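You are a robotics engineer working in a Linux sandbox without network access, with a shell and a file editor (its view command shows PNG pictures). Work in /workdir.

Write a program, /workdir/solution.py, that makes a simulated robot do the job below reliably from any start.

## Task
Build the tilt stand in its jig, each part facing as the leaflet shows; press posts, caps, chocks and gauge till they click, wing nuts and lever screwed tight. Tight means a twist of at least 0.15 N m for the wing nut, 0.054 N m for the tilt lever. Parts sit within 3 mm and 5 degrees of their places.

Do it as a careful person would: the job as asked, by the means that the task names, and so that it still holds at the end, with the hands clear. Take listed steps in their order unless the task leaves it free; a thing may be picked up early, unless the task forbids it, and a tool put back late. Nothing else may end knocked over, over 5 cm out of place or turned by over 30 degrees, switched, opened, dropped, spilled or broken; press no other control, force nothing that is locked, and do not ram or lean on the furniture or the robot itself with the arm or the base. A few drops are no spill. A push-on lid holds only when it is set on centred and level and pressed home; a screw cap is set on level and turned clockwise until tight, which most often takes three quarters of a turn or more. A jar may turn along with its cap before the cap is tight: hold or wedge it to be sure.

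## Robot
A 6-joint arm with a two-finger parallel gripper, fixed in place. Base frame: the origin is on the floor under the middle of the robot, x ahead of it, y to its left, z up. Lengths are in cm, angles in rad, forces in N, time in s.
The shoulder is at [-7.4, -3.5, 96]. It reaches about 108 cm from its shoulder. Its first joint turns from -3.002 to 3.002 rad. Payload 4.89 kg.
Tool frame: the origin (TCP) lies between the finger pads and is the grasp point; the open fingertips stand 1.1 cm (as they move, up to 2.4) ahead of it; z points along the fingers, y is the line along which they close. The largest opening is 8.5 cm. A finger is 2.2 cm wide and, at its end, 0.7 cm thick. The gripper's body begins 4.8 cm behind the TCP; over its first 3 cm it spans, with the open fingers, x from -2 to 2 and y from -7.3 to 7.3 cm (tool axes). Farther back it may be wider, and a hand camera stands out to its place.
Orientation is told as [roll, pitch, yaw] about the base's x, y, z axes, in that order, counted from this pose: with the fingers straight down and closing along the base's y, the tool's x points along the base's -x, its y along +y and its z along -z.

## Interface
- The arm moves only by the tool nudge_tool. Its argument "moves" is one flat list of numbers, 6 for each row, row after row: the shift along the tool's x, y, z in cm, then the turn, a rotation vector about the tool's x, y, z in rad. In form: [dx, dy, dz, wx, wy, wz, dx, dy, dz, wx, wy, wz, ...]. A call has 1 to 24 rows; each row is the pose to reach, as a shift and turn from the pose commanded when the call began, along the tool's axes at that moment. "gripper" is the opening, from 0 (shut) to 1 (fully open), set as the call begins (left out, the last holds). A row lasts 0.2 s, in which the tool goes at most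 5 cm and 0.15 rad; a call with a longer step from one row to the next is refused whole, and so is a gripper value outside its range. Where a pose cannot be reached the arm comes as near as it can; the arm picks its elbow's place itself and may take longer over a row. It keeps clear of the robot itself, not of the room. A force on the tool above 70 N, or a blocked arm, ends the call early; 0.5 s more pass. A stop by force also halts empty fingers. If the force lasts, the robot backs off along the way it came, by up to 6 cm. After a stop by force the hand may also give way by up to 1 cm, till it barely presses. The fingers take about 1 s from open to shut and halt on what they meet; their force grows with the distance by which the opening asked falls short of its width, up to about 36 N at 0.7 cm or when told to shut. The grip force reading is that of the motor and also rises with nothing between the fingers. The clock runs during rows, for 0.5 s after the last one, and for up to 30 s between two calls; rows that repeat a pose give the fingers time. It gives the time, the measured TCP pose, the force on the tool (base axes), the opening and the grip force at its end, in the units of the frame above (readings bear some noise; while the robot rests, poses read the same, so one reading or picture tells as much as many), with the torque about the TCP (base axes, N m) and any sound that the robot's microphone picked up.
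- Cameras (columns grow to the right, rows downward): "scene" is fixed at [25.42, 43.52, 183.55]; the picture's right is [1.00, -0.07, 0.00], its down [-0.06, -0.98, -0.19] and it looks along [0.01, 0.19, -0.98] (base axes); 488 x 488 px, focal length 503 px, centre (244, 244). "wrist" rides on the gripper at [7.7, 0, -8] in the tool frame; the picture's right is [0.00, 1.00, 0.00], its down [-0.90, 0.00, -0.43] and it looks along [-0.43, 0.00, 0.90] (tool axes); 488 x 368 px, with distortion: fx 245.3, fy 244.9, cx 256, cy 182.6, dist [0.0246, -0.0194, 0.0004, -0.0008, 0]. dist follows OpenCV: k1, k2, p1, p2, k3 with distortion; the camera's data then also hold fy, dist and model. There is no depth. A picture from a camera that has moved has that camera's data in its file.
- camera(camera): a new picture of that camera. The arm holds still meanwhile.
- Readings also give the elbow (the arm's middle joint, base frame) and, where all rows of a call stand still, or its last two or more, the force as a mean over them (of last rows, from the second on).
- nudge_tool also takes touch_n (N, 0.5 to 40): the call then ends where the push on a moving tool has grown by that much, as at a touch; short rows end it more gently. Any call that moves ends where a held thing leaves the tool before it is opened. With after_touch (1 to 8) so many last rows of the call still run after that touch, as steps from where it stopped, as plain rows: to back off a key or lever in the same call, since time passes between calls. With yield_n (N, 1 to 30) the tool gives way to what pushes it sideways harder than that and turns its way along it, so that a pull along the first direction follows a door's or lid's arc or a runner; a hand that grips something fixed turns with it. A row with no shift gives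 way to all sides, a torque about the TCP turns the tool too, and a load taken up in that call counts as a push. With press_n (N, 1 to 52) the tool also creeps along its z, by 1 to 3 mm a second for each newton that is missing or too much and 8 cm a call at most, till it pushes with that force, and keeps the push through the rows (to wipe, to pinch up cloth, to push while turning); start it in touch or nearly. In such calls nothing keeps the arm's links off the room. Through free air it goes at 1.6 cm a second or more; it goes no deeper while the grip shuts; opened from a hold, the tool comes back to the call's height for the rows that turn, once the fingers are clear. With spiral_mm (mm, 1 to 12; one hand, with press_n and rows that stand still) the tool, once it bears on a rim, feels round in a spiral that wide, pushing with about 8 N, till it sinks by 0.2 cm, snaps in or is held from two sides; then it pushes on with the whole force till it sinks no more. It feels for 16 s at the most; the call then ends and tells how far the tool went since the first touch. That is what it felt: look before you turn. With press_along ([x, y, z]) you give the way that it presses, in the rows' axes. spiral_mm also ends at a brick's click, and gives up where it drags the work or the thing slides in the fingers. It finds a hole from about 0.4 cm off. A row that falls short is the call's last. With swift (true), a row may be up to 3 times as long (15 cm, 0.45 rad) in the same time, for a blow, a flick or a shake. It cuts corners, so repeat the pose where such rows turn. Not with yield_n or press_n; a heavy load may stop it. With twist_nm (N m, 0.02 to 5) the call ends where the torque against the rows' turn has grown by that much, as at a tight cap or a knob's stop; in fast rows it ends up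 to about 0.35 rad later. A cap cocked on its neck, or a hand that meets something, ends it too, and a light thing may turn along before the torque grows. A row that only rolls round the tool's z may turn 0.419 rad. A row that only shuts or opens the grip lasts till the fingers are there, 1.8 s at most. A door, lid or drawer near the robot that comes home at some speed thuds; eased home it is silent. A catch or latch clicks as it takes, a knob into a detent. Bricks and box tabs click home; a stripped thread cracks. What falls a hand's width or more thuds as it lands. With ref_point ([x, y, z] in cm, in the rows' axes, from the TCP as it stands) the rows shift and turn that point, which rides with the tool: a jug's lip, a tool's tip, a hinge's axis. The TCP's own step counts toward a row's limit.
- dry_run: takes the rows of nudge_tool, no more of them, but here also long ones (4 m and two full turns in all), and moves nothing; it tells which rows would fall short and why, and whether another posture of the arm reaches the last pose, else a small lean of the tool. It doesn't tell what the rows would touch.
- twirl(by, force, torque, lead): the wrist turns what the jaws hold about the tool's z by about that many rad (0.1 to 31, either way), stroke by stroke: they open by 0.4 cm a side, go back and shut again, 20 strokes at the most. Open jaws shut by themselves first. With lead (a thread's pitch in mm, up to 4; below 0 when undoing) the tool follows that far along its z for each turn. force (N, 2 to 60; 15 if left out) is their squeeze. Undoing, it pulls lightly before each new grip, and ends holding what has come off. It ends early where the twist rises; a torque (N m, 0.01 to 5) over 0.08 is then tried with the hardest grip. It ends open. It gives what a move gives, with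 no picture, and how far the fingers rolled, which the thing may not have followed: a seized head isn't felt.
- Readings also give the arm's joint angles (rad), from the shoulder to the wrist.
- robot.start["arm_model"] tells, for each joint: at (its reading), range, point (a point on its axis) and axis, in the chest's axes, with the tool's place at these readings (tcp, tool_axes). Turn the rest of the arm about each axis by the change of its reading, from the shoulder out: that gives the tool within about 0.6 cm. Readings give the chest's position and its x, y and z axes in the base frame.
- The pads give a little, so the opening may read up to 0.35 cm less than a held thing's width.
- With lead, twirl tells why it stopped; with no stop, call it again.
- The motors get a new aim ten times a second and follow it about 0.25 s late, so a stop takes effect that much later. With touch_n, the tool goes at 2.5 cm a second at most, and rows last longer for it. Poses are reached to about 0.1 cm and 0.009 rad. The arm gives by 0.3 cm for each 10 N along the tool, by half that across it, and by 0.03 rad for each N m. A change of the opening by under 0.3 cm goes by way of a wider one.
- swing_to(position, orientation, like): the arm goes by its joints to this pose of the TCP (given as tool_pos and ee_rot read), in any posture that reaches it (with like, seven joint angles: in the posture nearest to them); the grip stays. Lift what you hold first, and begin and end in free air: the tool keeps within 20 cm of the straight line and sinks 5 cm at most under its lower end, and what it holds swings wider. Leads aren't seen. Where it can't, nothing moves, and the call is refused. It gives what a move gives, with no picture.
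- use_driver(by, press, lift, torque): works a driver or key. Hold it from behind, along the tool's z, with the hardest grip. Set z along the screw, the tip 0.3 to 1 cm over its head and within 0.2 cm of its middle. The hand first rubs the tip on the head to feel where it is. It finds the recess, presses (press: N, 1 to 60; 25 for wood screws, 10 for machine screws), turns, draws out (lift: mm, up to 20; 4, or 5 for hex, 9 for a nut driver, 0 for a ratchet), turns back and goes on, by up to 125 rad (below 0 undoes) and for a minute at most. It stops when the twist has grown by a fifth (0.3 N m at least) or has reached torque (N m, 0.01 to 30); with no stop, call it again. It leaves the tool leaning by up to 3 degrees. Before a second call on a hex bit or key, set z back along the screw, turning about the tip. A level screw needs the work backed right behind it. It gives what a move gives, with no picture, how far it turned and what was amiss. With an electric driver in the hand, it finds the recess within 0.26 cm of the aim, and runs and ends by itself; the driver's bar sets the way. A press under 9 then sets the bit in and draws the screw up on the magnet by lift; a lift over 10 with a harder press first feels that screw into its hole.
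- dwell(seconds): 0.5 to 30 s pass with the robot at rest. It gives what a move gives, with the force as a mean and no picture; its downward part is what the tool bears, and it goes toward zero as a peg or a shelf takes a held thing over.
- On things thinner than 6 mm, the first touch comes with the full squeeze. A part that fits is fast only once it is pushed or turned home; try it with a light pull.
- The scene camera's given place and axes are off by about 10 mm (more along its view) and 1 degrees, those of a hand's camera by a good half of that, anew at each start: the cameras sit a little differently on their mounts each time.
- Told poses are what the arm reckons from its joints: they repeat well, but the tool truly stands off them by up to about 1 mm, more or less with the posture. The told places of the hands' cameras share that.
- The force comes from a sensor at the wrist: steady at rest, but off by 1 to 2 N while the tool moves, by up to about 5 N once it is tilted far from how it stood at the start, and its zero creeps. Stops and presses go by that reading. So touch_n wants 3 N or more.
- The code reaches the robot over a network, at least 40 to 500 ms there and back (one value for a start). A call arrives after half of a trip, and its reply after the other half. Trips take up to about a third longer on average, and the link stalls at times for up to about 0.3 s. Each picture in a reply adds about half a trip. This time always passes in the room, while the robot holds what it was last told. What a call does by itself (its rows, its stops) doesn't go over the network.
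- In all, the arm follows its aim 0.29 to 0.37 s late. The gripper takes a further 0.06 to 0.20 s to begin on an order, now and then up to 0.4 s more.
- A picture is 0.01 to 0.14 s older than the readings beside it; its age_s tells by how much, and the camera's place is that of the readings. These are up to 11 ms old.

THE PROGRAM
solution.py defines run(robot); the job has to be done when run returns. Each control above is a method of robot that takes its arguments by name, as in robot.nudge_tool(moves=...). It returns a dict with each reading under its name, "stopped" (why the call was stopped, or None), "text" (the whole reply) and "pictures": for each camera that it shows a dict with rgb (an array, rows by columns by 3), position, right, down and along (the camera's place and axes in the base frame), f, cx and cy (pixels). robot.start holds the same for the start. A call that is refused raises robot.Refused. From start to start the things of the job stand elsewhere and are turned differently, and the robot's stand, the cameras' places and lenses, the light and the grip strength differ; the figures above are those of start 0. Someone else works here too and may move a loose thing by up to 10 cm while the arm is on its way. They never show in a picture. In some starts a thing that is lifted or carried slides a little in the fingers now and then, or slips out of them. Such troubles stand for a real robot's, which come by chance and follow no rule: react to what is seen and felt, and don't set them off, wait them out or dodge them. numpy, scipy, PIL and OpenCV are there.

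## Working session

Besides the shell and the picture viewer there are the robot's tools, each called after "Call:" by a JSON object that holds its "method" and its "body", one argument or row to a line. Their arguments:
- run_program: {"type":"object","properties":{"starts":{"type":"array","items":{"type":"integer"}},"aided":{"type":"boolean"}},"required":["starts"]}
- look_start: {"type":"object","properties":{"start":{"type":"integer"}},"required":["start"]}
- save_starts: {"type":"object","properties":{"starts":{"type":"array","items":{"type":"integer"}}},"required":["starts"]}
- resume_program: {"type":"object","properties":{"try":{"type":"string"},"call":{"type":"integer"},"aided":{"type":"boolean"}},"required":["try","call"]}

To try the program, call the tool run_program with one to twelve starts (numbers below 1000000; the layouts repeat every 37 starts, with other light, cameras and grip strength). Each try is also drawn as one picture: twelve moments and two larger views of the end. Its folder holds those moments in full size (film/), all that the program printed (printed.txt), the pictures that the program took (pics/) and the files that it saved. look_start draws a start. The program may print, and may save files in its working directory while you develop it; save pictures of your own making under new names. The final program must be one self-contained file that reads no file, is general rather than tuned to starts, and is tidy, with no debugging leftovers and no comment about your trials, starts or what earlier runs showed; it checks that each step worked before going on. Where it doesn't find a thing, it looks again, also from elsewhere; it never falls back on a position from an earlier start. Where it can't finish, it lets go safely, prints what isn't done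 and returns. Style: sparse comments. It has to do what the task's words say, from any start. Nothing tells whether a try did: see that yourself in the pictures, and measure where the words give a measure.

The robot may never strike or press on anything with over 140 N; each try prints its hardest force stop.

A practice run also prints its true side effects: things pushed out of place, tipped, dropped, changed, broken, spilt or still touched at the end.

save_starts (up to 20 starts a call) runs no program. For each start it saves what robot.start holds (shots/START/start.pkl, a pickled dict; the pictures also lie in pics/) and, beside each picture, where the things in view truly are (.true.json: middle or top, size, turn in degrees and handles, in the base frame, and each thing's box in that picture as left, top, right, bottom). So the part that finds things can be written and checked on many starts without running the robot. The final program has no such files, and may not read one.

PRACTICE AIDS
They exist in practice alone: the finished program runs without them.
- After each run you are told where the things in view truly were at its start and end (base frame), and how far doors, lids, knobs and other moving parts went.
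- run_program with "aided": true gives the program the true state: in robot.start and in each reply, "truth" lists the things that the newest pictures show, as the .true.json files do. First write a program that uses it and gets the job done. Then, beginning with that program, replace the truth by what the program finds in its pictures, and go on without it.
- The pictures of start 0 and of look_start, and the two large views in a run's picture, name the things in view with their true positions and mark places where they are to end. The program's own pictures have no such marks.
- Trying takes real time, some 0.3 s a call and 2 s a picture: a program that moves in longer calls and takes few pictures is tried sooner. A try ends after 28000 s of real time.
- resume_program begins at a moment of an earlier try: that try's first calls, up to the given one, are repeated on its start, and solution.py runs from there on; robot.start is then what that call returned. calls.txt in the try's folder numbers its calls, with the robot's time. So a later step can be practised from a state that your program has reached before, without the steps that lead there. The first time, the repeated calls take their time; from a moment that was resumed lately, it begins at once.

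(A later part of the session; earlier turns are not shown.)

Call:
{"method": "run_program", "body": {
  "starts": [124,125,126,127,128,129,130,131,132,133,134,135],
  "aided": true
}}

```text
start 124: the program ran to its end; ended at 1175 s after 656 calls; force stops 0; side effects: none; picture: runs/024_start124/film.png
truly, at the start (base frame, cm): bearing upright middle [14.5, 54.2, 78.9], turned 20.0 degrees; thick washer middle [8.2, 51.5, 76.8], turned 0.0 degrees; bearing upright middle [-6.0, 49.7, 77.1], turned 119.0 degrees; thick washer middle [8.2, 57.7, 76.8], turned 0.0 degrees; tilt platform middle [55.3, 70.4, 78.0], turned 0.0 degrees; wing nut middle [13.6, 45.8, 74.9], turned -66.0 degrees; rest post middle [50.0, 52.5, 78.5], turned 0.0 degrees; wing nut middle [2.3, 61.9, 76.7], turned 44.0 degrees; rest post middle [55.0, 52.5, 78.5], turned 0.0 degrees; bearing cap middle [22.0, 75.2, 76.5], turned -23.0 degrees; wheel chock middle [-3.6, 65.9, 74.8], turned 176.0 degrees; bearing cap middle [14.2, 62.8, 76.5], turned 164.0 degrees; wheel chock middle [38.7, 74.3, 76.6], turned 82.0 degrees; angle gauge middle [10.7, 73.5, 77.3], turned -149.0 degrees; tilt lever middle [48.9, 60.8, 79.2], turned 75.0 degrees
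truly, at the end (base frame, cm): bearing upright middle [25.2, 63.1, 79.8], turned 0.0 degrees; thick washer middle [42.8, 66.7, 77.6], turned -30.0 degrees; bearing upright middle [42.8, 63.1, 79.8], turned 0.0 degrees; thick washer middle [25.2, 66.7, 77.6], turned -29.0 degrees; tilt platform middle [34.8, 59.9, 82.5], turned 0.0 degrees; wing nut middle [42.8, 66.7, 78.7], turned -4.0 degrees; wing nut middle [25.2, 66.7, 78.7], turned 7.0 degrees; bearing cap middle [25.2, 61.5, 83.0], turned 0.0 degrees; wheel chock middle [39.3, 59.5, 83.5], turned 180.0 degrees; bearing cap middle [42.8, 61.5, 83.0], turned -179.0 degrees; wheel chock middle [28.7, 59.5, 83.5], turned 179.0 degrees; angle gauge middle [34.0, 54.3, 84.1], turned -1.0 degrees; tilt lever middle [44.7, 61.5, 85.8], turned 99.0 degrees; stand base middle [34.0, 61.5, 77.3], turned 0.0 degrees; blue project board middle [34.0, 64.0, 75.8], turned 0.0 degrees; tilt stand leaflet middle [33.0, 93.4, 87.3], turned -6.0 degrees
623 t1111 not tight [0.02 0 0.01 0 0.01 -0 -0.02] [0.03 0.02 0.01]
631 t1123 not tight [0.01 0.01 0.02 0.02 0.01 0.02 0] [0.03 0.02 0.01]
The tilt stand is built.
cpu 55 real 1871

start 125: the program ran to its end; ended at 1072 s after 558 calls; force stops 0; side effects: none; picture: runs/024_start125/film.png
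truly, at the start (base frame, cm): bearing upright middle [14.2, 88.1, 78.9], turned 6.0 degrees; thick washer middle [13.2, 61.5, 76.8], turned 0.0 degrees; bearing upright middle [6.3, 75.1, 78.9], turned 77.0 degrees; thick washer middle [13.2, 67.7, 76.8], turned 0.0 degrees; tilt platform middle [60.3, 80.4, 78.0], turned 0.0 degrees; wing nut middle [2.5, 81.1, 74.9], turned 26.0 degrees; rest post middle [55.0, 62.5, 78.5], turned 0.0 degrees; wing nut middle [30.4, 56.4, 74.9], turned -10.0 degrees; rest post middle [60.0, 62.5, 78.5], turned 0.0 degrees; bearing cap middle [26.6, 56.7, 75.7], turned -177.0 degrees; wheel chock middle [24.6, 78.2, 76.6], turned 106.0 degrees; bearing cap middle [15.8, 80.6, 76.5], turned -112.0 degrees; wheel chock middle [30.6, 84.5, 76.6], turned 20.0 degrees; angle gauge middle [0.5, 60.6, 75.5], turned 64.0 degrees; tilt lever middle [45.4, 86.2, 79.2], turned -88.0 degrees
truly, at the end (base frame, cm): bearing upright middle [30.2, 73.1, 79.8], turned 0.0 degrees; thick washer middle [47.8, 76.7, 77.6], turned -31.0 degrees; bearing upright middle [47.8, 73.1, 79.8], turned 0.0 degrees; thick washer middle [30.2, 76.7, 77.6], turned -132.0 degrees; tilt platform middle [39.7, 69.9, 82.5], turned 0.0 degrees; wing nut middle [47.8, 76.6, 78.7], turned -1.0 degrees; wing nut middle [30.2, 76.7, 78.7], turned 165.0 degrees; bearing cap middle [47.8, 71.5, 83.0], turned 0.0 degrees; wheel chock middle [33.6, 69.5, 83.5], turned -1.0 degrees; bearing cap middle [30.2, 71.5, 83.0], turned 179.0 degrees; wheel chock middle [44.2, 69.4, 83.5], turned 0.0 degrees; angle gauge middle [38.9, 64.3, 84.1], turned 0.0 degrees; tilt lever middle [49.6, 71.4, 85.8], turned 93.0 degrees; stand base middle [39.0, 71.5, 77.3], turned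 0.0 degrees; blue project board middle [39.0, 74.0, 75.8], turned 0.0 degrees; tilt stand leaflet middle [40.6, 104.9, 87.3], turned 7.0 degrees
The tilt stand is built.
cpu 49 real 1604

start 126: the program ran to its end; ended at 1030 s after 599 calls; force stops 0; side effects: none; picture: runs/024_start126/film.png
truly, at the start (base frame, cm): bearing upright middle [44.7, 60.1, 74.8], turned 127.0 degrees; thick washer middle [49.3, 44.8, 76.8], turned -45.0 degrees; bearing upright middle [60.2, 32.6, 78.9], turned 46.0 degrees; thick washer middle [53.7, 49.1, 76.8], turned -45.0 degrees; tilt platform middle [96.0, 24.8, 78.0], turned -45.0 degrees; wing nut middle [40.0, 51.1, 74.7], turned -134.0 degrees; rest post middle [79.5, 15.9, 78.5], turned -45.0 degrees; wing nut middle [64.8, 65.7, 76.7], turned 84.0 degrees; rest post middle [83.1, 12.4, 78.5], turned -45.0 degrees; bearing cap middle [62.0, 59.9, 76.5], turned 82.0 degrees; wheel chock middle [91.0, 39.7, 76.6], turned -131.0 degrees; bearing cap middle [72.8, 66.9, 74.7], turned -17.0 degrees; wheel chock middle [67.1, 49.6, 76.6], turned 161.0 degrees; angle gauge middle [81.9, 46.1, 77.3], turned 86.0 degrees; tilt lever middle [93.3, 7.8, 79.2], turned 141.0 degrees
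truly, at the end (base frame, cm): bearing upright middle [82.0, 28.5, 79.8], turned -45.0 degrees; thick washer middle [84.5, 31.0, 77.6], turned -176.0 degrees; bearing upright middle [69.5, 40.9, 79.8], turned -45.0 degrees; thick washer middle [72.1, 43.5, 77.6], turned -94.0 degrees; tilt platform middle [74.0, 31.9, 82.5], turned -45.0 degrees; wing nut middle [84.5, 31.0, 78.7], turned -44.0 degrees; wing nut middle [72.1, 43.5, 78.7], turned 147.0 degrees; bearing cap middle [68.4, 39.8, 83.0], turned 135.0 degrees; wheel chock middle [76.9, 28.4, 83.5], turned 135.0 degrees; bearing cap middle [80.8, 27.3, 83.0], turned -46.0 degrees; wheel chock middle [69.4, 36.0, 83.5], turned -45.0 degrees; angle gauge middle [69.5, 28.5, 84.1], turned -46.0 degrees; tilt lever middle [82.1, 26.0, 85.8], turned -130.0 degrees; stand base middle [74.6, 33.6, 77.3], turned -45.0 degrees; blue project board middle [76.4, 35.4, 75.8], turned -45.0 degrees; tilt stand leaflet middle [97.5, 56.1, 87.3], turned -41.0 degrees
The tilt stand is built.
cpu 49 real 1558

start 127: the program ran to its end; ended at 1022 s after 543 calls; force stops 0; side effects: none; picture: runs/024_start127/film.png
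truly, at the start (base frame, cm): bearing upright middle [36.4, 43.2, 78.0], turned 38.0 degrees; thick washer middle [45.7, 34.2, 76.8], turned -45.0 degrees; bearing upright middle [53.3, 45.5, 78.9], turned -139.0 degrees; thick washer middle [50.1, 38.5, 76.8], turned -45.0 degrees; tilt platform middle [92.5, 7.7, 77.8], turned 141.0 degrees; wing nut middle [74.0, 35.6, 76.7], turned 126.0 degrees; rest post middle [76.0, 5.3, 78.5], turned -45.0 degrees; wing nut middle [54.4, 57.1, 74.9], turned 86.0 degrees; rest post middle [79.5, 1.8, 78.5], turned -45.0 degrees; bearing cap middle [77.4, 38.4, 76.5], turned 72.0 degrees; wheel chock middle [62.9, 12.6, 76.6], turned -50.0 degrees; bearing cap middle [60.0, 39.2, 76.5], turned -121.0 degrees; wheel chock middle [58.8, 51.0, 76.6], turned -147.0 degrees; angle gauge middle [50.9, 24.7, 77.3], turned 177.0 degrees; tilt lever middle [85.1, 25.6, 79.2], turned -10.0 degrees; stand base middle [71.1, 23.0, 77.3], turned -45.0 degrees
truly, at the end (base frame, cm): bearing upright middle [78.5, 17.9, 79.8], turned -45.0 degrees; thick washer middle [81.0, 20.5, 77.6], turned -14.0 degrees; bearing upright middle [66.0, 30.4, 79.8], turned -45.0 degrees; thick washer middle [68.6, 32.9, 77.6], turned -101.0 degrees; tilt platform middle [70.6, 21.3, 82.5], turned -45.0 degrees; wing nut middle [68.5, 32.9, 78.7], turned -39.0 degrees; wing nut middle [81.0, 20.5, 78.7], turned -47.0 degrees; bearing cap middle [64.9, 29.2, 83.0], turned 135.0 degrees; wheel chock middle [66.0, 25.4, 83.5], turned -45.0 degrees; bearing cap middle [77.3, 16.8, 83.0], turned -45.0 degrees; wheel chock middle [73.4, 17.8, 83.5], turned 134.0 degrees; angle gauge middle [66.0, 17.9, 84.1], turned -45.0 degrees; tilt lever middle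 [78.7, 15.4, 85.8], turned 134.0 degrees; stand base middle [71.1, 23.0, 77.3], turned -45.0 degrees; blue project board middle [72.8, 24.7, 75.8], turned -45.0 degrees; tilt stand leaflet middle [89.0, 50.1, 87.3], turned -42.0 degrees
The tilt stand is built.
cpu 44 real 1575

start 128: the program ran to its end; ended at 989 s after 540 calls; force stops 0; side effects: none; picture: runs/024_start128/film.png
truly, at the start (base frame, cm): bearing upright middle [54.4, 59.2, 78.9], turned -23.0 degrees; thick washer middle [42.2, 44.8, 76.8], turned -45.0 degrees; bearing upright middle [45.5, 65.1, 77.1], turned 105.0 degrees; thick washer middle [46.6, 49.1, 76.8], turned -45.0 degrees; tilt platform middle [89.7, 22.8, 78.0], turned -38.0 degrees; wing nut middle [53.1, 33.0, 76.7], turned -125.0 degrees; rest post middle [72.5, 15.9, 78.5], turned -45.0 degrees; wing nut middle [60.7, 23.3, 76.7], turned -9.0 degrees; rest post middle [76.0, 12.4, 78.5], turned -45.0 degrees; bearing cap middle [38.0, 57.5, 74.7], turned 66.0 degrees; wheel chock middle [54.4, 67.9, 76.6], turned -79.0 degrees; bearing cap middle [71.2, 49.3, 76.5], turned 150.0 degrees; wheel chock middle [55.4, 45.5, 76.6], turned 4.0 degrees; angle gauge middle [46.9, 35.7, 77.3], turned -58.0 degrees; tilt lever middle [75.2, 21.8, 79.2], turned 2.0 degrees; stand base middle [67.5, 33.6, 77.3], turned -45.0 degrees
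truly, at the end (base frame, cm): bearing upright middle [62.4, 41.0, 79.8], turned -45.0 degrees; bearing upright middle [74.9, 28.5, 79.8], turned -45.0 degrees; thick washer middle [64.9, 43.5, 77.6], turned -75.0 degrees; tilt platform middle [66.9, 32.0, 82.5], turned -45.0 degrees; wing nut middle [65.0, 43.6, 78.7], turned -40.0 degrees; wing nut middle [77.4, 31.1, 78.7], turned -36.0 degrees; bearing cap middle [73.7, 27.4, 83.0], turned -45.0 degrees; wheel chock middle [69.8, 28.5, 83.5], turned 135.0 degrees; bearing cap middle [61.3, 39.9, 83.0], turned -45.0 degrees; wheel chock middle [62.4, 36.0, 83.5], turned 135.0 degrees; angle gauge middle [62.4, 28.6, 84.1], turned -45.0 degrees; tilt lever middle [75.0, 26.1, 85.8], turned 61.0 degrees; stand base middle [67.5, 33.6, 77.3], turned -45.0 degrees; blue project board middle [69.3, 35.4, 75.8], turned -45.0 degrees; tilt stand leaflet middle [90.6, 55.1, 87.3], turned -47.0 degrees
The tilt stand is built.
cpu 44 real 1565

start 129: the program ran to its end; ended at 1046 s after 574 calls; force stops 0; side effects: none; picture: runs/024_start129/film.png
truly, at the start (base frame, cm): bearing upright middle [0.9, 71.1, 78.9], turned 74.0 degrees; thick washer middle [8.2, 61.5, 76.8], turned 0.0 degrees; bearing upright middle [45.8, 58.1, 78.9], turned -91.0 degrees; thick washer middle [8.2, 67.7, 76.8], turned 0.0 degrees; tilt platform middle [55.3, 80.4, 78.0], turned 0.0 degrees; wing nut middle [-5.7, 63.2, 74.9], turned 106.0 degrees; rest post middle [50.0, 62.5, 78.5], turned 0.0 degrees; wing nut middle [0.6, 82.3, 76.7], turned 35.0 degrees; rest post middle [55.0, 62.5, 78.5], turned 0.0 degrees; bearing cap middle [14.5, 86.7, 76.5], turned 167.0 degrees; wheel chock middle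 [47.0, 69.6, 76.6], turned -7.0 degrees; bearing cap middle [22.2, 86.2, 76.5], turned -4.0 degrees; wheel chock middle [14.8, 72.7, 76.6], turned 79.0 degrees; angle gauge middle [30.5, 87.5, 77.3], turned 160.0 degrees; tilt lever middle [71.5, 64.4, 75.0], turned -98.0 degrees
truly, at the end (base frame, cm): bearing upright middle [25.2, 73.1, 79.8], turned 0.0 degrees; thick washer middle [42.8, 76.7, 77.6], turned -31.0 degrees; bearing upright middle [42.8, 73.1, 79.8], turned 0.0 degrees; thick washer middle [25.2, 76.7, 77.6], turned 172.0 degrees; tilt platform middle [34.8, 69.9, 82.5], turned 0.0 degrees; wing nut middle [42.8, 76.6, 78.7], turned -178.0 degrees; wing nut middle [25.2, 76.7, 78.7], turned 15.0 degrees; bearing cap middle [42.8, 71.5, 83.0], turned 180.0 degrees; wheel chock middle [39.3, 69.5, 83.5], turned 179.0 degrees; bearing cap middle [25.2, 71.5, 83.0], turned 180.0 degrees; wheel chock middle [28.7, 69.5, 83.5], turned 179.0 degrees; angle gauge middle [33.9, 64.3, 84.1], turned 0.0 degrees; tilt lever middle [44.7, 71.4, 85.8], turned 45.0 degrees; stand base middle [34.0, 71.5, 77.3], turned 0.0 degrees; blue project board middle [34.0, 74.0, 75.8], turned 0.0 degrees; tilt stand leaflet middle [36.4, 103.9, 87.3], turned 2.0 degrees
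The tilt stand is built.
cpu 49 real 1620

start 130: the program ran to its end; ended at 1072 s after 563 calls; force stops 0; side effects: none; picture: runs/024_start130/film.png
truly, at the start (base frame, cm): bearing upright middle [56.9, 73.7, 78.9], turned 96.0 degrees; thick washer middle [42.2, 51.8, 76.8], turned -45.0 degrees; bearing upright middle [59.1, 60.5, 78.9], turned -114.0 degrees; thick washer middle [46.6, 56.2, 76.8], turned -45.0 degrees; tilt platform middle [88.9, 31.9, 78.0], turned -45.0 degrees; wing nut middle [50.3, 42.8, 76.7], turned 119.0 degrees; rest post middle [72.5, 23.0, 78.5], turned -45.0 degrees; wing nut middle [39.2, 47.0, 74.9], turned 149.0 degrees; rest post middle [76.0, 19.4, 78.5], turned -45.0 degrees; bearing cap middle [64.8, 71.3, 75.7], turned 135.0 degrees; wheel chock middle [37.6, 63.9, 74.8], turned -12.0 degrees; bearing cap middle [57.6, 52.0, 76.5], turned 39.0 degrees; wheel chock middle [46.5, 67.1, 76.6], turned -56.0 degrees; angle gauge middle [66.8, 57.3, 77.3], turned -116.0 degrees; tilt lever middle [81.7, 6.2, 77.4], turned -70.0 degrees
truly, at the end (base frame, cm): bearing upright middle [74.9, 35.5, 79.8], turned -45.0 degrees; thick washer middle [77.5, 38.1, 77.6], turned -97.0 degrees; bearing upright middle [62.4, 48.0, 79.8], turned -45.0 degrees; thick washer middle [65.0, 50.5, 77.6], turned -53.0 degrees; tilt platform middle [67.0, 38.9, 82.5], turned -45.0 degrees; wing nut middle [65.0, 50.5, 78.7], turned 161.0 degrees; wing nut middle [77.4, 38.1, 78.7], turned 147.0 degrees; bearing cap middle [73.8, 34.4, 83.0], turned -45.0 degrees; wheel chock middle [69.9, 35.4, 83.5], turned -45.0 degrees; bearing cap middle [61.3, 46.9, 83.0], turned -45.0 degrees; wheel chock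 middle [62.4, 43.0, 83.5], turned -45.0 degrees; angle gauge middle [62.5, 35.5, 84.1], turned -45.0 degrees; tilt lever middle [75.1, 33.0, 85.8], turned -38.0 degrees; stand base middle [67.5, 40.6, 77.3], turned -45.0 degrees; blue project board middle [69.3, 42.4, 75.8], turned -45.0 degrees; tilt stand leaflet middle [94.4, 56.8, 87.3], turned -48.0 degrees
The tilt stand is built.
cpu 47 real 1574

start 131: the program ran to its end; ended at 1266 s after 587 calls; force stops 0; side effects: none; picture: runs/024_start131/film.png
truly, at the start (base frame, cm): bearing upright middle [63.7, 37.5, 78.9], turned -45.0 degrees; thick washer middle [52.8, 41.2, 76.8], turned -45.0 degrees; bearing upright middle [65.8, 48.5, 78.9], turned -76.0 degrees; thick washer middle [57.2, 45.6, 76.8], turned -45.0 degrees; tilt platform middle [99.5, 21.3, 78.0], turned -45.0 degrees; wing nut middle [65.9, 63.5, 76.7], turned 119.0 degrees; rest post middle [83.1, 12.4, 78.5], turned -45.0 degrees; wing nut middle [56.9, 62.4, 74.9], turned 120.0 degrees; rest post middle [86.6, 8.8, 78.5], turned -45.0 degrees; bearing cap middle [44.8, 52.0, 74.7], turned -95.0 degrees; wheel chock middle [71.8, 53.0, 76.6], turned -102.0 degrees; bearing cap middle [72.7, 63.4, 75.7], turned -74.0 degrees; wheel chock middle [71.0, 44.0, 76.6], turned -128.0 degrees; angle gauge middle [58.5, 52.9, 77.3], turned -99.0 degrees; tilt lever middle [101.3, 2.9, 77.4], turned 90.0 degrees; stand base middle [78.1, 30.1, 77.3], turned -45.0 degrees
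truly, at the end (base frame, cm): bearing upright middle [73.0, 37.4, 79.8], turned -45.0 degrees; thick washer middle [88.0, 27.5, 77.6], turned -8.0 degrees; bearing upright middle [85.5, 24.9, 79.8], turned -45.0 degrees; thick washer middle [75.6, 40.0, 77.6], turned -22.0 degrees; tilt platform middle [77.5, 28.4, 82.5], turned -45.0 degrees; wing nut middle [75.6, 39.9, 78.7], turned -31.0 degrees; wing nut middle [88.0, 27.5, 78.7], turned 139.0 degrees; bearing cap middle [71.9, 36.2, 83.0], turned 135.0 degrees; wheel chock middle [80.4, 24.9, 83.5], turned -45.0 degrees; bearing cap middle [84.3, 23.8, 83.0], turned -45.0 degrees; wheel chock middle [72.9, 32.4, 83.5], turned -45.0 degrees; angle gauge middle [73.0, 25.0, 84.1], turned -45.0 degrees; tilt lever middle [85.6, 22.5, 85.8], turned 77.0 degrees; stand base middle [78.1, 30.0, 77.3], turned -45.0 degrees; blue project board middle [79.9, 31.8, 75.8], turned -45.0 degrees; tilt stand leaflet middle [103.3, 50.8, 87.3], turned -46.0 degrees
565 t1216 not tight [0 0 0 0 0 0.02 -0.01] [0.01 0.01 -0.01]
The tilt stand is built.
cpu 60 real 1902

start 132: the program ran to its end; ended at 1222 s after 568 calls; force stops 0; side effects: none; picture: runs/024_start132/film.png
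truly, at the start (base frame, cm): bearing upright middle [42.3, 52.0, 77.1], turned 15.0 degrees; thick washer middle [52.8, 41.2, 76.8], turned -45.0 degrees; bearing upright middle [64.5, 21.0, 77.1], turned -133.0 degrees; thick washer middle [57.2, 45.6, 76.8], turned -45.0 degrees; tilt platform middle [99.5, 21.3, 78.0], turned -45.0 degrees; wing nut middle [52.8, 34.6, 74.9], turned 152.0 degrees; rest post middle [83.1, 12.4, 78.5], turned -45.0 degrees; wing nut middle [69.9, 41.6, 76.7], turned -74.0 degrees; rest post middle [86.6, 8.8, 78.5], turned -45.0 degrees; bearing cap middle [51.9, 59.1, 74.7], turned -53.0 degrees; wheel chock middle [63.4, 59.4, 76.6], turned -137.0 degrees; bearing cap middle [83.3, 49.1, 76.5], turned 53.0 degrees; wheel chock middle [62.0, 44.3, 76.6], turned -173.0 degrees; angle gauge middle [87.7, 43.4, 77.3], turned 17.0 degrees; tilt lever middle [98.2, 0.6, 77.4], turned 84.0 degrees; stand base middle [78.1, 30.1, 77.3], turned -45.0 degrees
truly, at the end (base frame, cm): bearing upright middle [85.5, 24.9, 79.8], turned -45.0 degrees; thick washer middle [88.1, 27.5, 77.6], turned -24.0 degrees; bearing upright middle [73.1, 37.4, 79.8], turned -45.0 degrees; thick washer middle [75.6, 40.0, 77.6], turned 53.0 degrees; tilt platform middle [77.6, 28.3, 82.5], turned -45.0 degrees; wing nut middle [88.0, 27.5, 78.7], turned 136.0 degrees; wing nut middle [75.6, 40.0, 78.7], turned -36.0 degrees; bearing cap middle [84.4, 23.8, 83.0], turned -45.0 degrees; wheel chock middle [80.5, 24.8, 83.5], turned 135.0 degrees; bearing cap middle [72.0, 36.3, 83.0], turned 135.0 degrees; wheel chock middle [73.0, 32.4, 83.5], turned -46.0 degrees; angle gauge middle [73.1, 24.9, 84.1], turned -46.0 degrees; tilt lever middle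 [85.7, 22.4, 85.8], turned -165.0 degrees; stand base middle [78.1, 30.0, 77.3], turned -45.0 degrees; blue project board middle [79.9, 31.8, 75.8], turned -45.0 degrees; tilt stand leaflet middle [97.9, 58.0, 87.3], turned -55.0 degrees
The tilt stand is built.
cpu 59 real 1789

start 133: the program ran to its end; ended at 917 s after 510 calls; force stops 0; side effects: none; picture: runs/024_start133/film.png
truly, at the start (base frame, cm): bearing upright middle [35.7, 41.8, 78.9], turned 18.0 degrees; thick washer middle [42.2, 37.7, 76.8], turned -45.0 degrees; bearing upright middle [49.6, 37.5, 78.9], turned -45.0 degrees; thick washer middle [46.6, 42.1, 76.8], turned -45.0 degrees; tilt platform middle [88.9, 17.7, 78.0], turned -45.0 degrees; wing nut middle [69.4, 46.3, 76.7], turned 127.0 degrees; rest post middle [72.5, 8.8, 78.5], turned -45.0 degrees; wing nut middle [51.5, 26.0, 76.7], turned -128.0 degrees; rest post middle [76.0, 5.3, 78.5], turned -45.0 degrees; bearing cap middle [64.0, 13.1, 76.5], turned -162.0 degrees; wheel chock middle [69.2, 39.7, 76.6], turned 134.0 degrees; bearing cap middle [54.4, 58.8, 76.5], turned -77.0 degrees; wheel chock middle [46.7, 51.3, 76.6], turned 78.0 degrees; angle gauge middle [60.7, 56.3, 77.3], turned -4.0 degrees; tilt lever middle [83.4, 6.3, 79.2], turned -114.0 degrees
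truly, at the end (base frame, cm): bearing upright middle [74.9, 21.4, 79.8], turned -45.0 degrees; thick washer middle [77.4, 24.0, 77.6], turned -16.0 degrees; bearing upright middle [62.5, 33.9, 79.8], turned -46.0 degrees; thick washer middle [65.0, 36.5, 77.6], turned -14.0 degrees; tilt platform middle [67.0, 24.8, 82.5], turned -45.0 degrees; wing nut middle [65.0, 36.4, 78.7], turned -36.0 degrees; wing nut middle [77.4, 24.0, 78.7], turned 135.0 degrees; bearing cap middle [61.3, 32.8, 83.0], turned -46.0 degrees; wheel chock middle [62.5, 28.9, 83.5], turned 135.0 degrees; bearing cap middle [73.8, 20.3, 83.0], turned -45.0 degrees; wheel chock middle [69.9, 21.3, 83.5], turned 135.0 degrees; angle gauge middle [62.5, 21.4, 84.1], turned -45.0 degrees; tilt lever middle [75.1, 18.9, 85.8], turned 156.0 degrees; stand base middle [67.5, 26.5, 77.3], turned -45.0 degrees; blue project board middle [69.3, 28.3, 75.8], turned -45.0 degrees; tilt stand leaflet middle [94.3, 45.5, 87.3], turned -40.0 degrees
484 t856 not tight [-0.025 0.015 0.015 0.005 0.025 -0.005 -0.005] [0.03 0.02]
The tilt stand is built.
cpu 42 real 1463

start 134: the program ran to its end; ended at 1250 s after 573 calls; force stops 0; side effects: none; picture: runs/024_start134/film.png
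truly, at the start (base frame, cm): bearing upright middle [42.9, 53.0, 78.9], turned -130.0 degrees; thick washer middle [8.2, 56.5, 76.8], turned 0.0 degrees; bearing upright middle [8.0, 70.8, 78.9], turned 12.0 degrees; thick washer middle [8.2, 62.7, 76.8], turned 0.0 degrees; tilt platform middle [55.3, 75.4, 78.0], turned 0.0 degrees; wing nut middle [19.5, 60.6, 76.7], turned -118.0 degrees; rest post middle [50.0, 57.5, 78.5], turned 0.0 degrees; wing nut middle [7.9, 86.7, 74.9], turned -111.0 degrees; rest post middle [55.0, 57.5, 78.5], turned 0.0 degrees; bearing cap middle [18.9, 79.7, 76.5], turned -33.0 degrees; wheel chock middle [24.6, 84.0, 76.6], turned 102.0 degrees; bearing cap middle [12.9, 62.6, 76.5], turned 108.0 degrees; wheel chock middle [31.8, 78.5, 76.6], turned -152.0 degrees; angle gauge middle [-5.1, 67.9, 75.9], turned -141.0 degrees; tilt lever middle [71.7, 58.6, 77.4], turned 77.0 degrees; stand base middle [34.0, 66.5, 77.3], turned 0.0 degrees
truly, at the end (base frame, cm): bearing upright middle [42.8, 68.1, 79.8], turned 0.0 degrees; thick washer middle [42.8, 71.7, 77.6], turned 172.0 degrees; bearing upright middle [25.2, 68.1, 79.8], turned 0.0 degrees; thick washer middle [25.2, 71.7, 77.6], turned -96.0 degrees; tilt platform middle [34.8, 64.9, 82.5], turned 0.0 degrees; wing nut middle [25.2, 71.7, 78.7], turned 9.0 degrees; wing nut middle [42.8, 71.6, 78.7], turned -3.0 degrees; bearing cap middle [42.8, 66.5, 83.0], turned 180.0 degrees; wheel chock middle [39.3, 64.4, 83.5], turned 180.0 degrees; bearing cap middle [25.2, 66.5, 83.0], turned 180.0 degrees; wheel chock middle [28.7, 64.5, 83.5], turned 179.0 degrees; angle gauge middle [34.0, 59.3, 84.1], turned 0.0 degrees; tilt lever middle [44.7, 66.4, 85.8],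 turned -9.0 degrees; stand base middle [34.0, 66.5, 77.3], turned 0.0 degrees; blue project board middle [34.0, 69.0, 75.8], turned 0.0 degrees; tilt stand leaflet middle [45.1, 96.5, 87.3], turned 0.0 degrees
The tilt stand is built.
cpu 44 real 1795

start 135: the program ran to its end; ended at 1178 s after 562 calls; force stops 0; side effects: none; picture: runs/024_start135/film.png
truly, at the start (base frame, cm): bearing upright middle [24.2, 45.7, 78.9], turned -19.0 degrees; thick washer middle [13.2, 46.5, 76.8], turned 0.0 degrees; bearing upright middle [9.9, 73.1, 78.9], turned -120.0 degrees; thick washer middle [13.2, 52.7, 76.8], turned 0.0 degrees; tilt platform middle [60.3, 65.4, 78.0], turned 0.0 degrees; wing nut middle [30.0, 41.3, 74.9], turned -91.0 degrees; rest post middle [55.0, 47.5, 78.5], turned 0.0 degrees; wing nut middle [2.9, 47.1, 74.9], turned 85.0 degrees; rest post middle [60.0, 47.5, 78.5], turned 0.0 degrees; bearing cap middle [38.2, 70.4, 76.5], turned -116.0 degrees; wheel chock middle [5.7, 51.9, 76.6], turned -94.0 degrees; bearing cap middle [22.8, 58.6, 76.5], turned -140.0 degrees; wheel chock middle [8.9, 45.2, 76.6], turned -94.0 degrees; angle gauge middle [-0.6, 58.3, 75.5], turned 67.0 degrees; tilt lever middle [61.5, 43.8, 79.2], turned 95.0 degrees; stand base middle [39.0, 56.5, 77.3], turned 0.0 degrees
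truly, at the end (base frame, cm): bearing upright middle [30.2, 58.1, 79.8], turned 0.0 degrees; thick washer middle [47.9, 61.8, 77.6], turned -7.0 degrees; bearing upright middle [47.9, 58.2, 79.8], turned 0.0 degrees; thick washer middle [30.2, 61.8, 77.6], turned -8.0 degrees; tilt platform middle [39.8, 54.9, 82.5], turned 0.0 degrees; wing nut middle [30.2, 61.7, 78.7], turned 8.0 degrees; wing nut middle [47.8, 61.7, 78.7], turned 170.0 degrees; bearing cap middle [47.9, 56.6, 83.0], turned 0.0 degrees; wheel chock middle [44.3, 54.5, 83.5], turned 180.0 degrees; bearing cap middle [30.2, 56.5, 83.0], turned 180.0 degrees; wheel chock middle [33.7, 54.5, 83.5], turned 180.0 degrees; angle gauge middle [39.0, 49.3, 84.1], turned 0.0 degrees; tilt lever middle [49.7, 56.5, 85.8], turned -84.0 degrees; stand base middle [39.0, 56.5, 77.3], turned 0.0 degrees; blue project board middle [39.0, 59.0, 75.8], turned 0.0 degrees; tilt stand leaflet middle [51.8, 88.2, 87.3], turned -2.0 degrees
The tilt stand is built.
cpu 44 real 1725
```

```bash
cd /workdir && python3 tmp/check.py 024; cat tmp/check.py; grep -H -e LOST -e "PUT BACK" -e "pick failed" -e "NO PLAN" -e HUNT -e "SIDE STEP" -e "DOES NOT" -e spiral runs/024_*/notes.txt | cut -c1-150
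```

```text
024_start124 0.11 {'snap': 7} []
024_start125 0.15 {'snap': 7} []
024_start126 0.13 {'snap': 7} []
024_start127 0.14 {'snap': 7} []
024_start128 0.15 {'snap': 7} []
024_start129 0.12 {'snap': 7} []
024_start130 0.15 {'snap': 7} []
024_start131 0.17 {'snap': 7} []
024_start132 0.18 {'snap': 7} []
024_start133 0.17 {'snap': 7} []
024_start134 0.15 {'snap': 7} []
024_start135 0.11 {'snap': 7} []
exec(open('/workdir/tmp/dev.py').read())
for f in sorted(sum((glob.glob(f'/workdir/runs/{a}*/log.pkl') for a in sys.argv[1:]),[])):
    L=pickle.load(open(f,'rb')); J=jig_from_truth(L[0][1]['truth']); out=[]; worst=0
    S=leaflet(); seat={}
    for s in S: seat[s]=(seat[s.host] if s.host else HERE)@s.at
    obs=[t for k,o in L if k.startswith('cam') for t in o.get('truth',[])]
    for s in S:
        c=apply(seat[s],SHAPES[s.kind].centre)
        near=[t for t in obs if t['name'].endswith(s.kind) and norm(apply(inv(J),t['centre'])-c)<1.5]
        if not near: out.append(s.name+' NEVER'); continue
        t=near[-1]; d=apply(inv(J),t['centre'])-c; yaw=(t['yaw']-np.degrees(yaw_of(J))+180)%360-180
        if s.kind in('cap','chock'): yaw=(yaw+90)%180-90
        if s.kind in ROUND+('nut',): yaw=0
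        worst=max(worst,norm(d))
        if norm(d)>0.22 or abs(yaw)>2 or t.get('tilt',0)>2: out.append(f"{s.name} {d.round(2)} y{yaw:.0f} t{t.get('tilt')}")
    heard=collections.Counter(w for k,o in L[1:] for l in o['text'].splitlines() if l.startswith('heard') for w in l[6:].replace(',',' ').split())
    print(f.split('/')[-2],round(worst,2),dict(heard),out)
runs/024_start124/notes.txt:173 t293 spiral -0.186 [-0.78 -1.91 7.88] [-0.02 0.053]
runs/024_start125/notes.txt:116 t214 spiral -0.211 [-0.879 -1.061 6.97] [0.096 -0.103]
runs/024_start128/notes.txt:119 t205 spiral -0.207 [0.319 -1.605 7.47] [0.036 -0.003]
runs/024_start132/notes.txt:152 t299 spiral -0.038 [-1.209 -2.538 6.16] [0.033 -0.058]
runs/024_start135/notes.txt:146 t300 spiral -0.124 [-3.31 -0.07 7.29] [0.039 -0.048]
```

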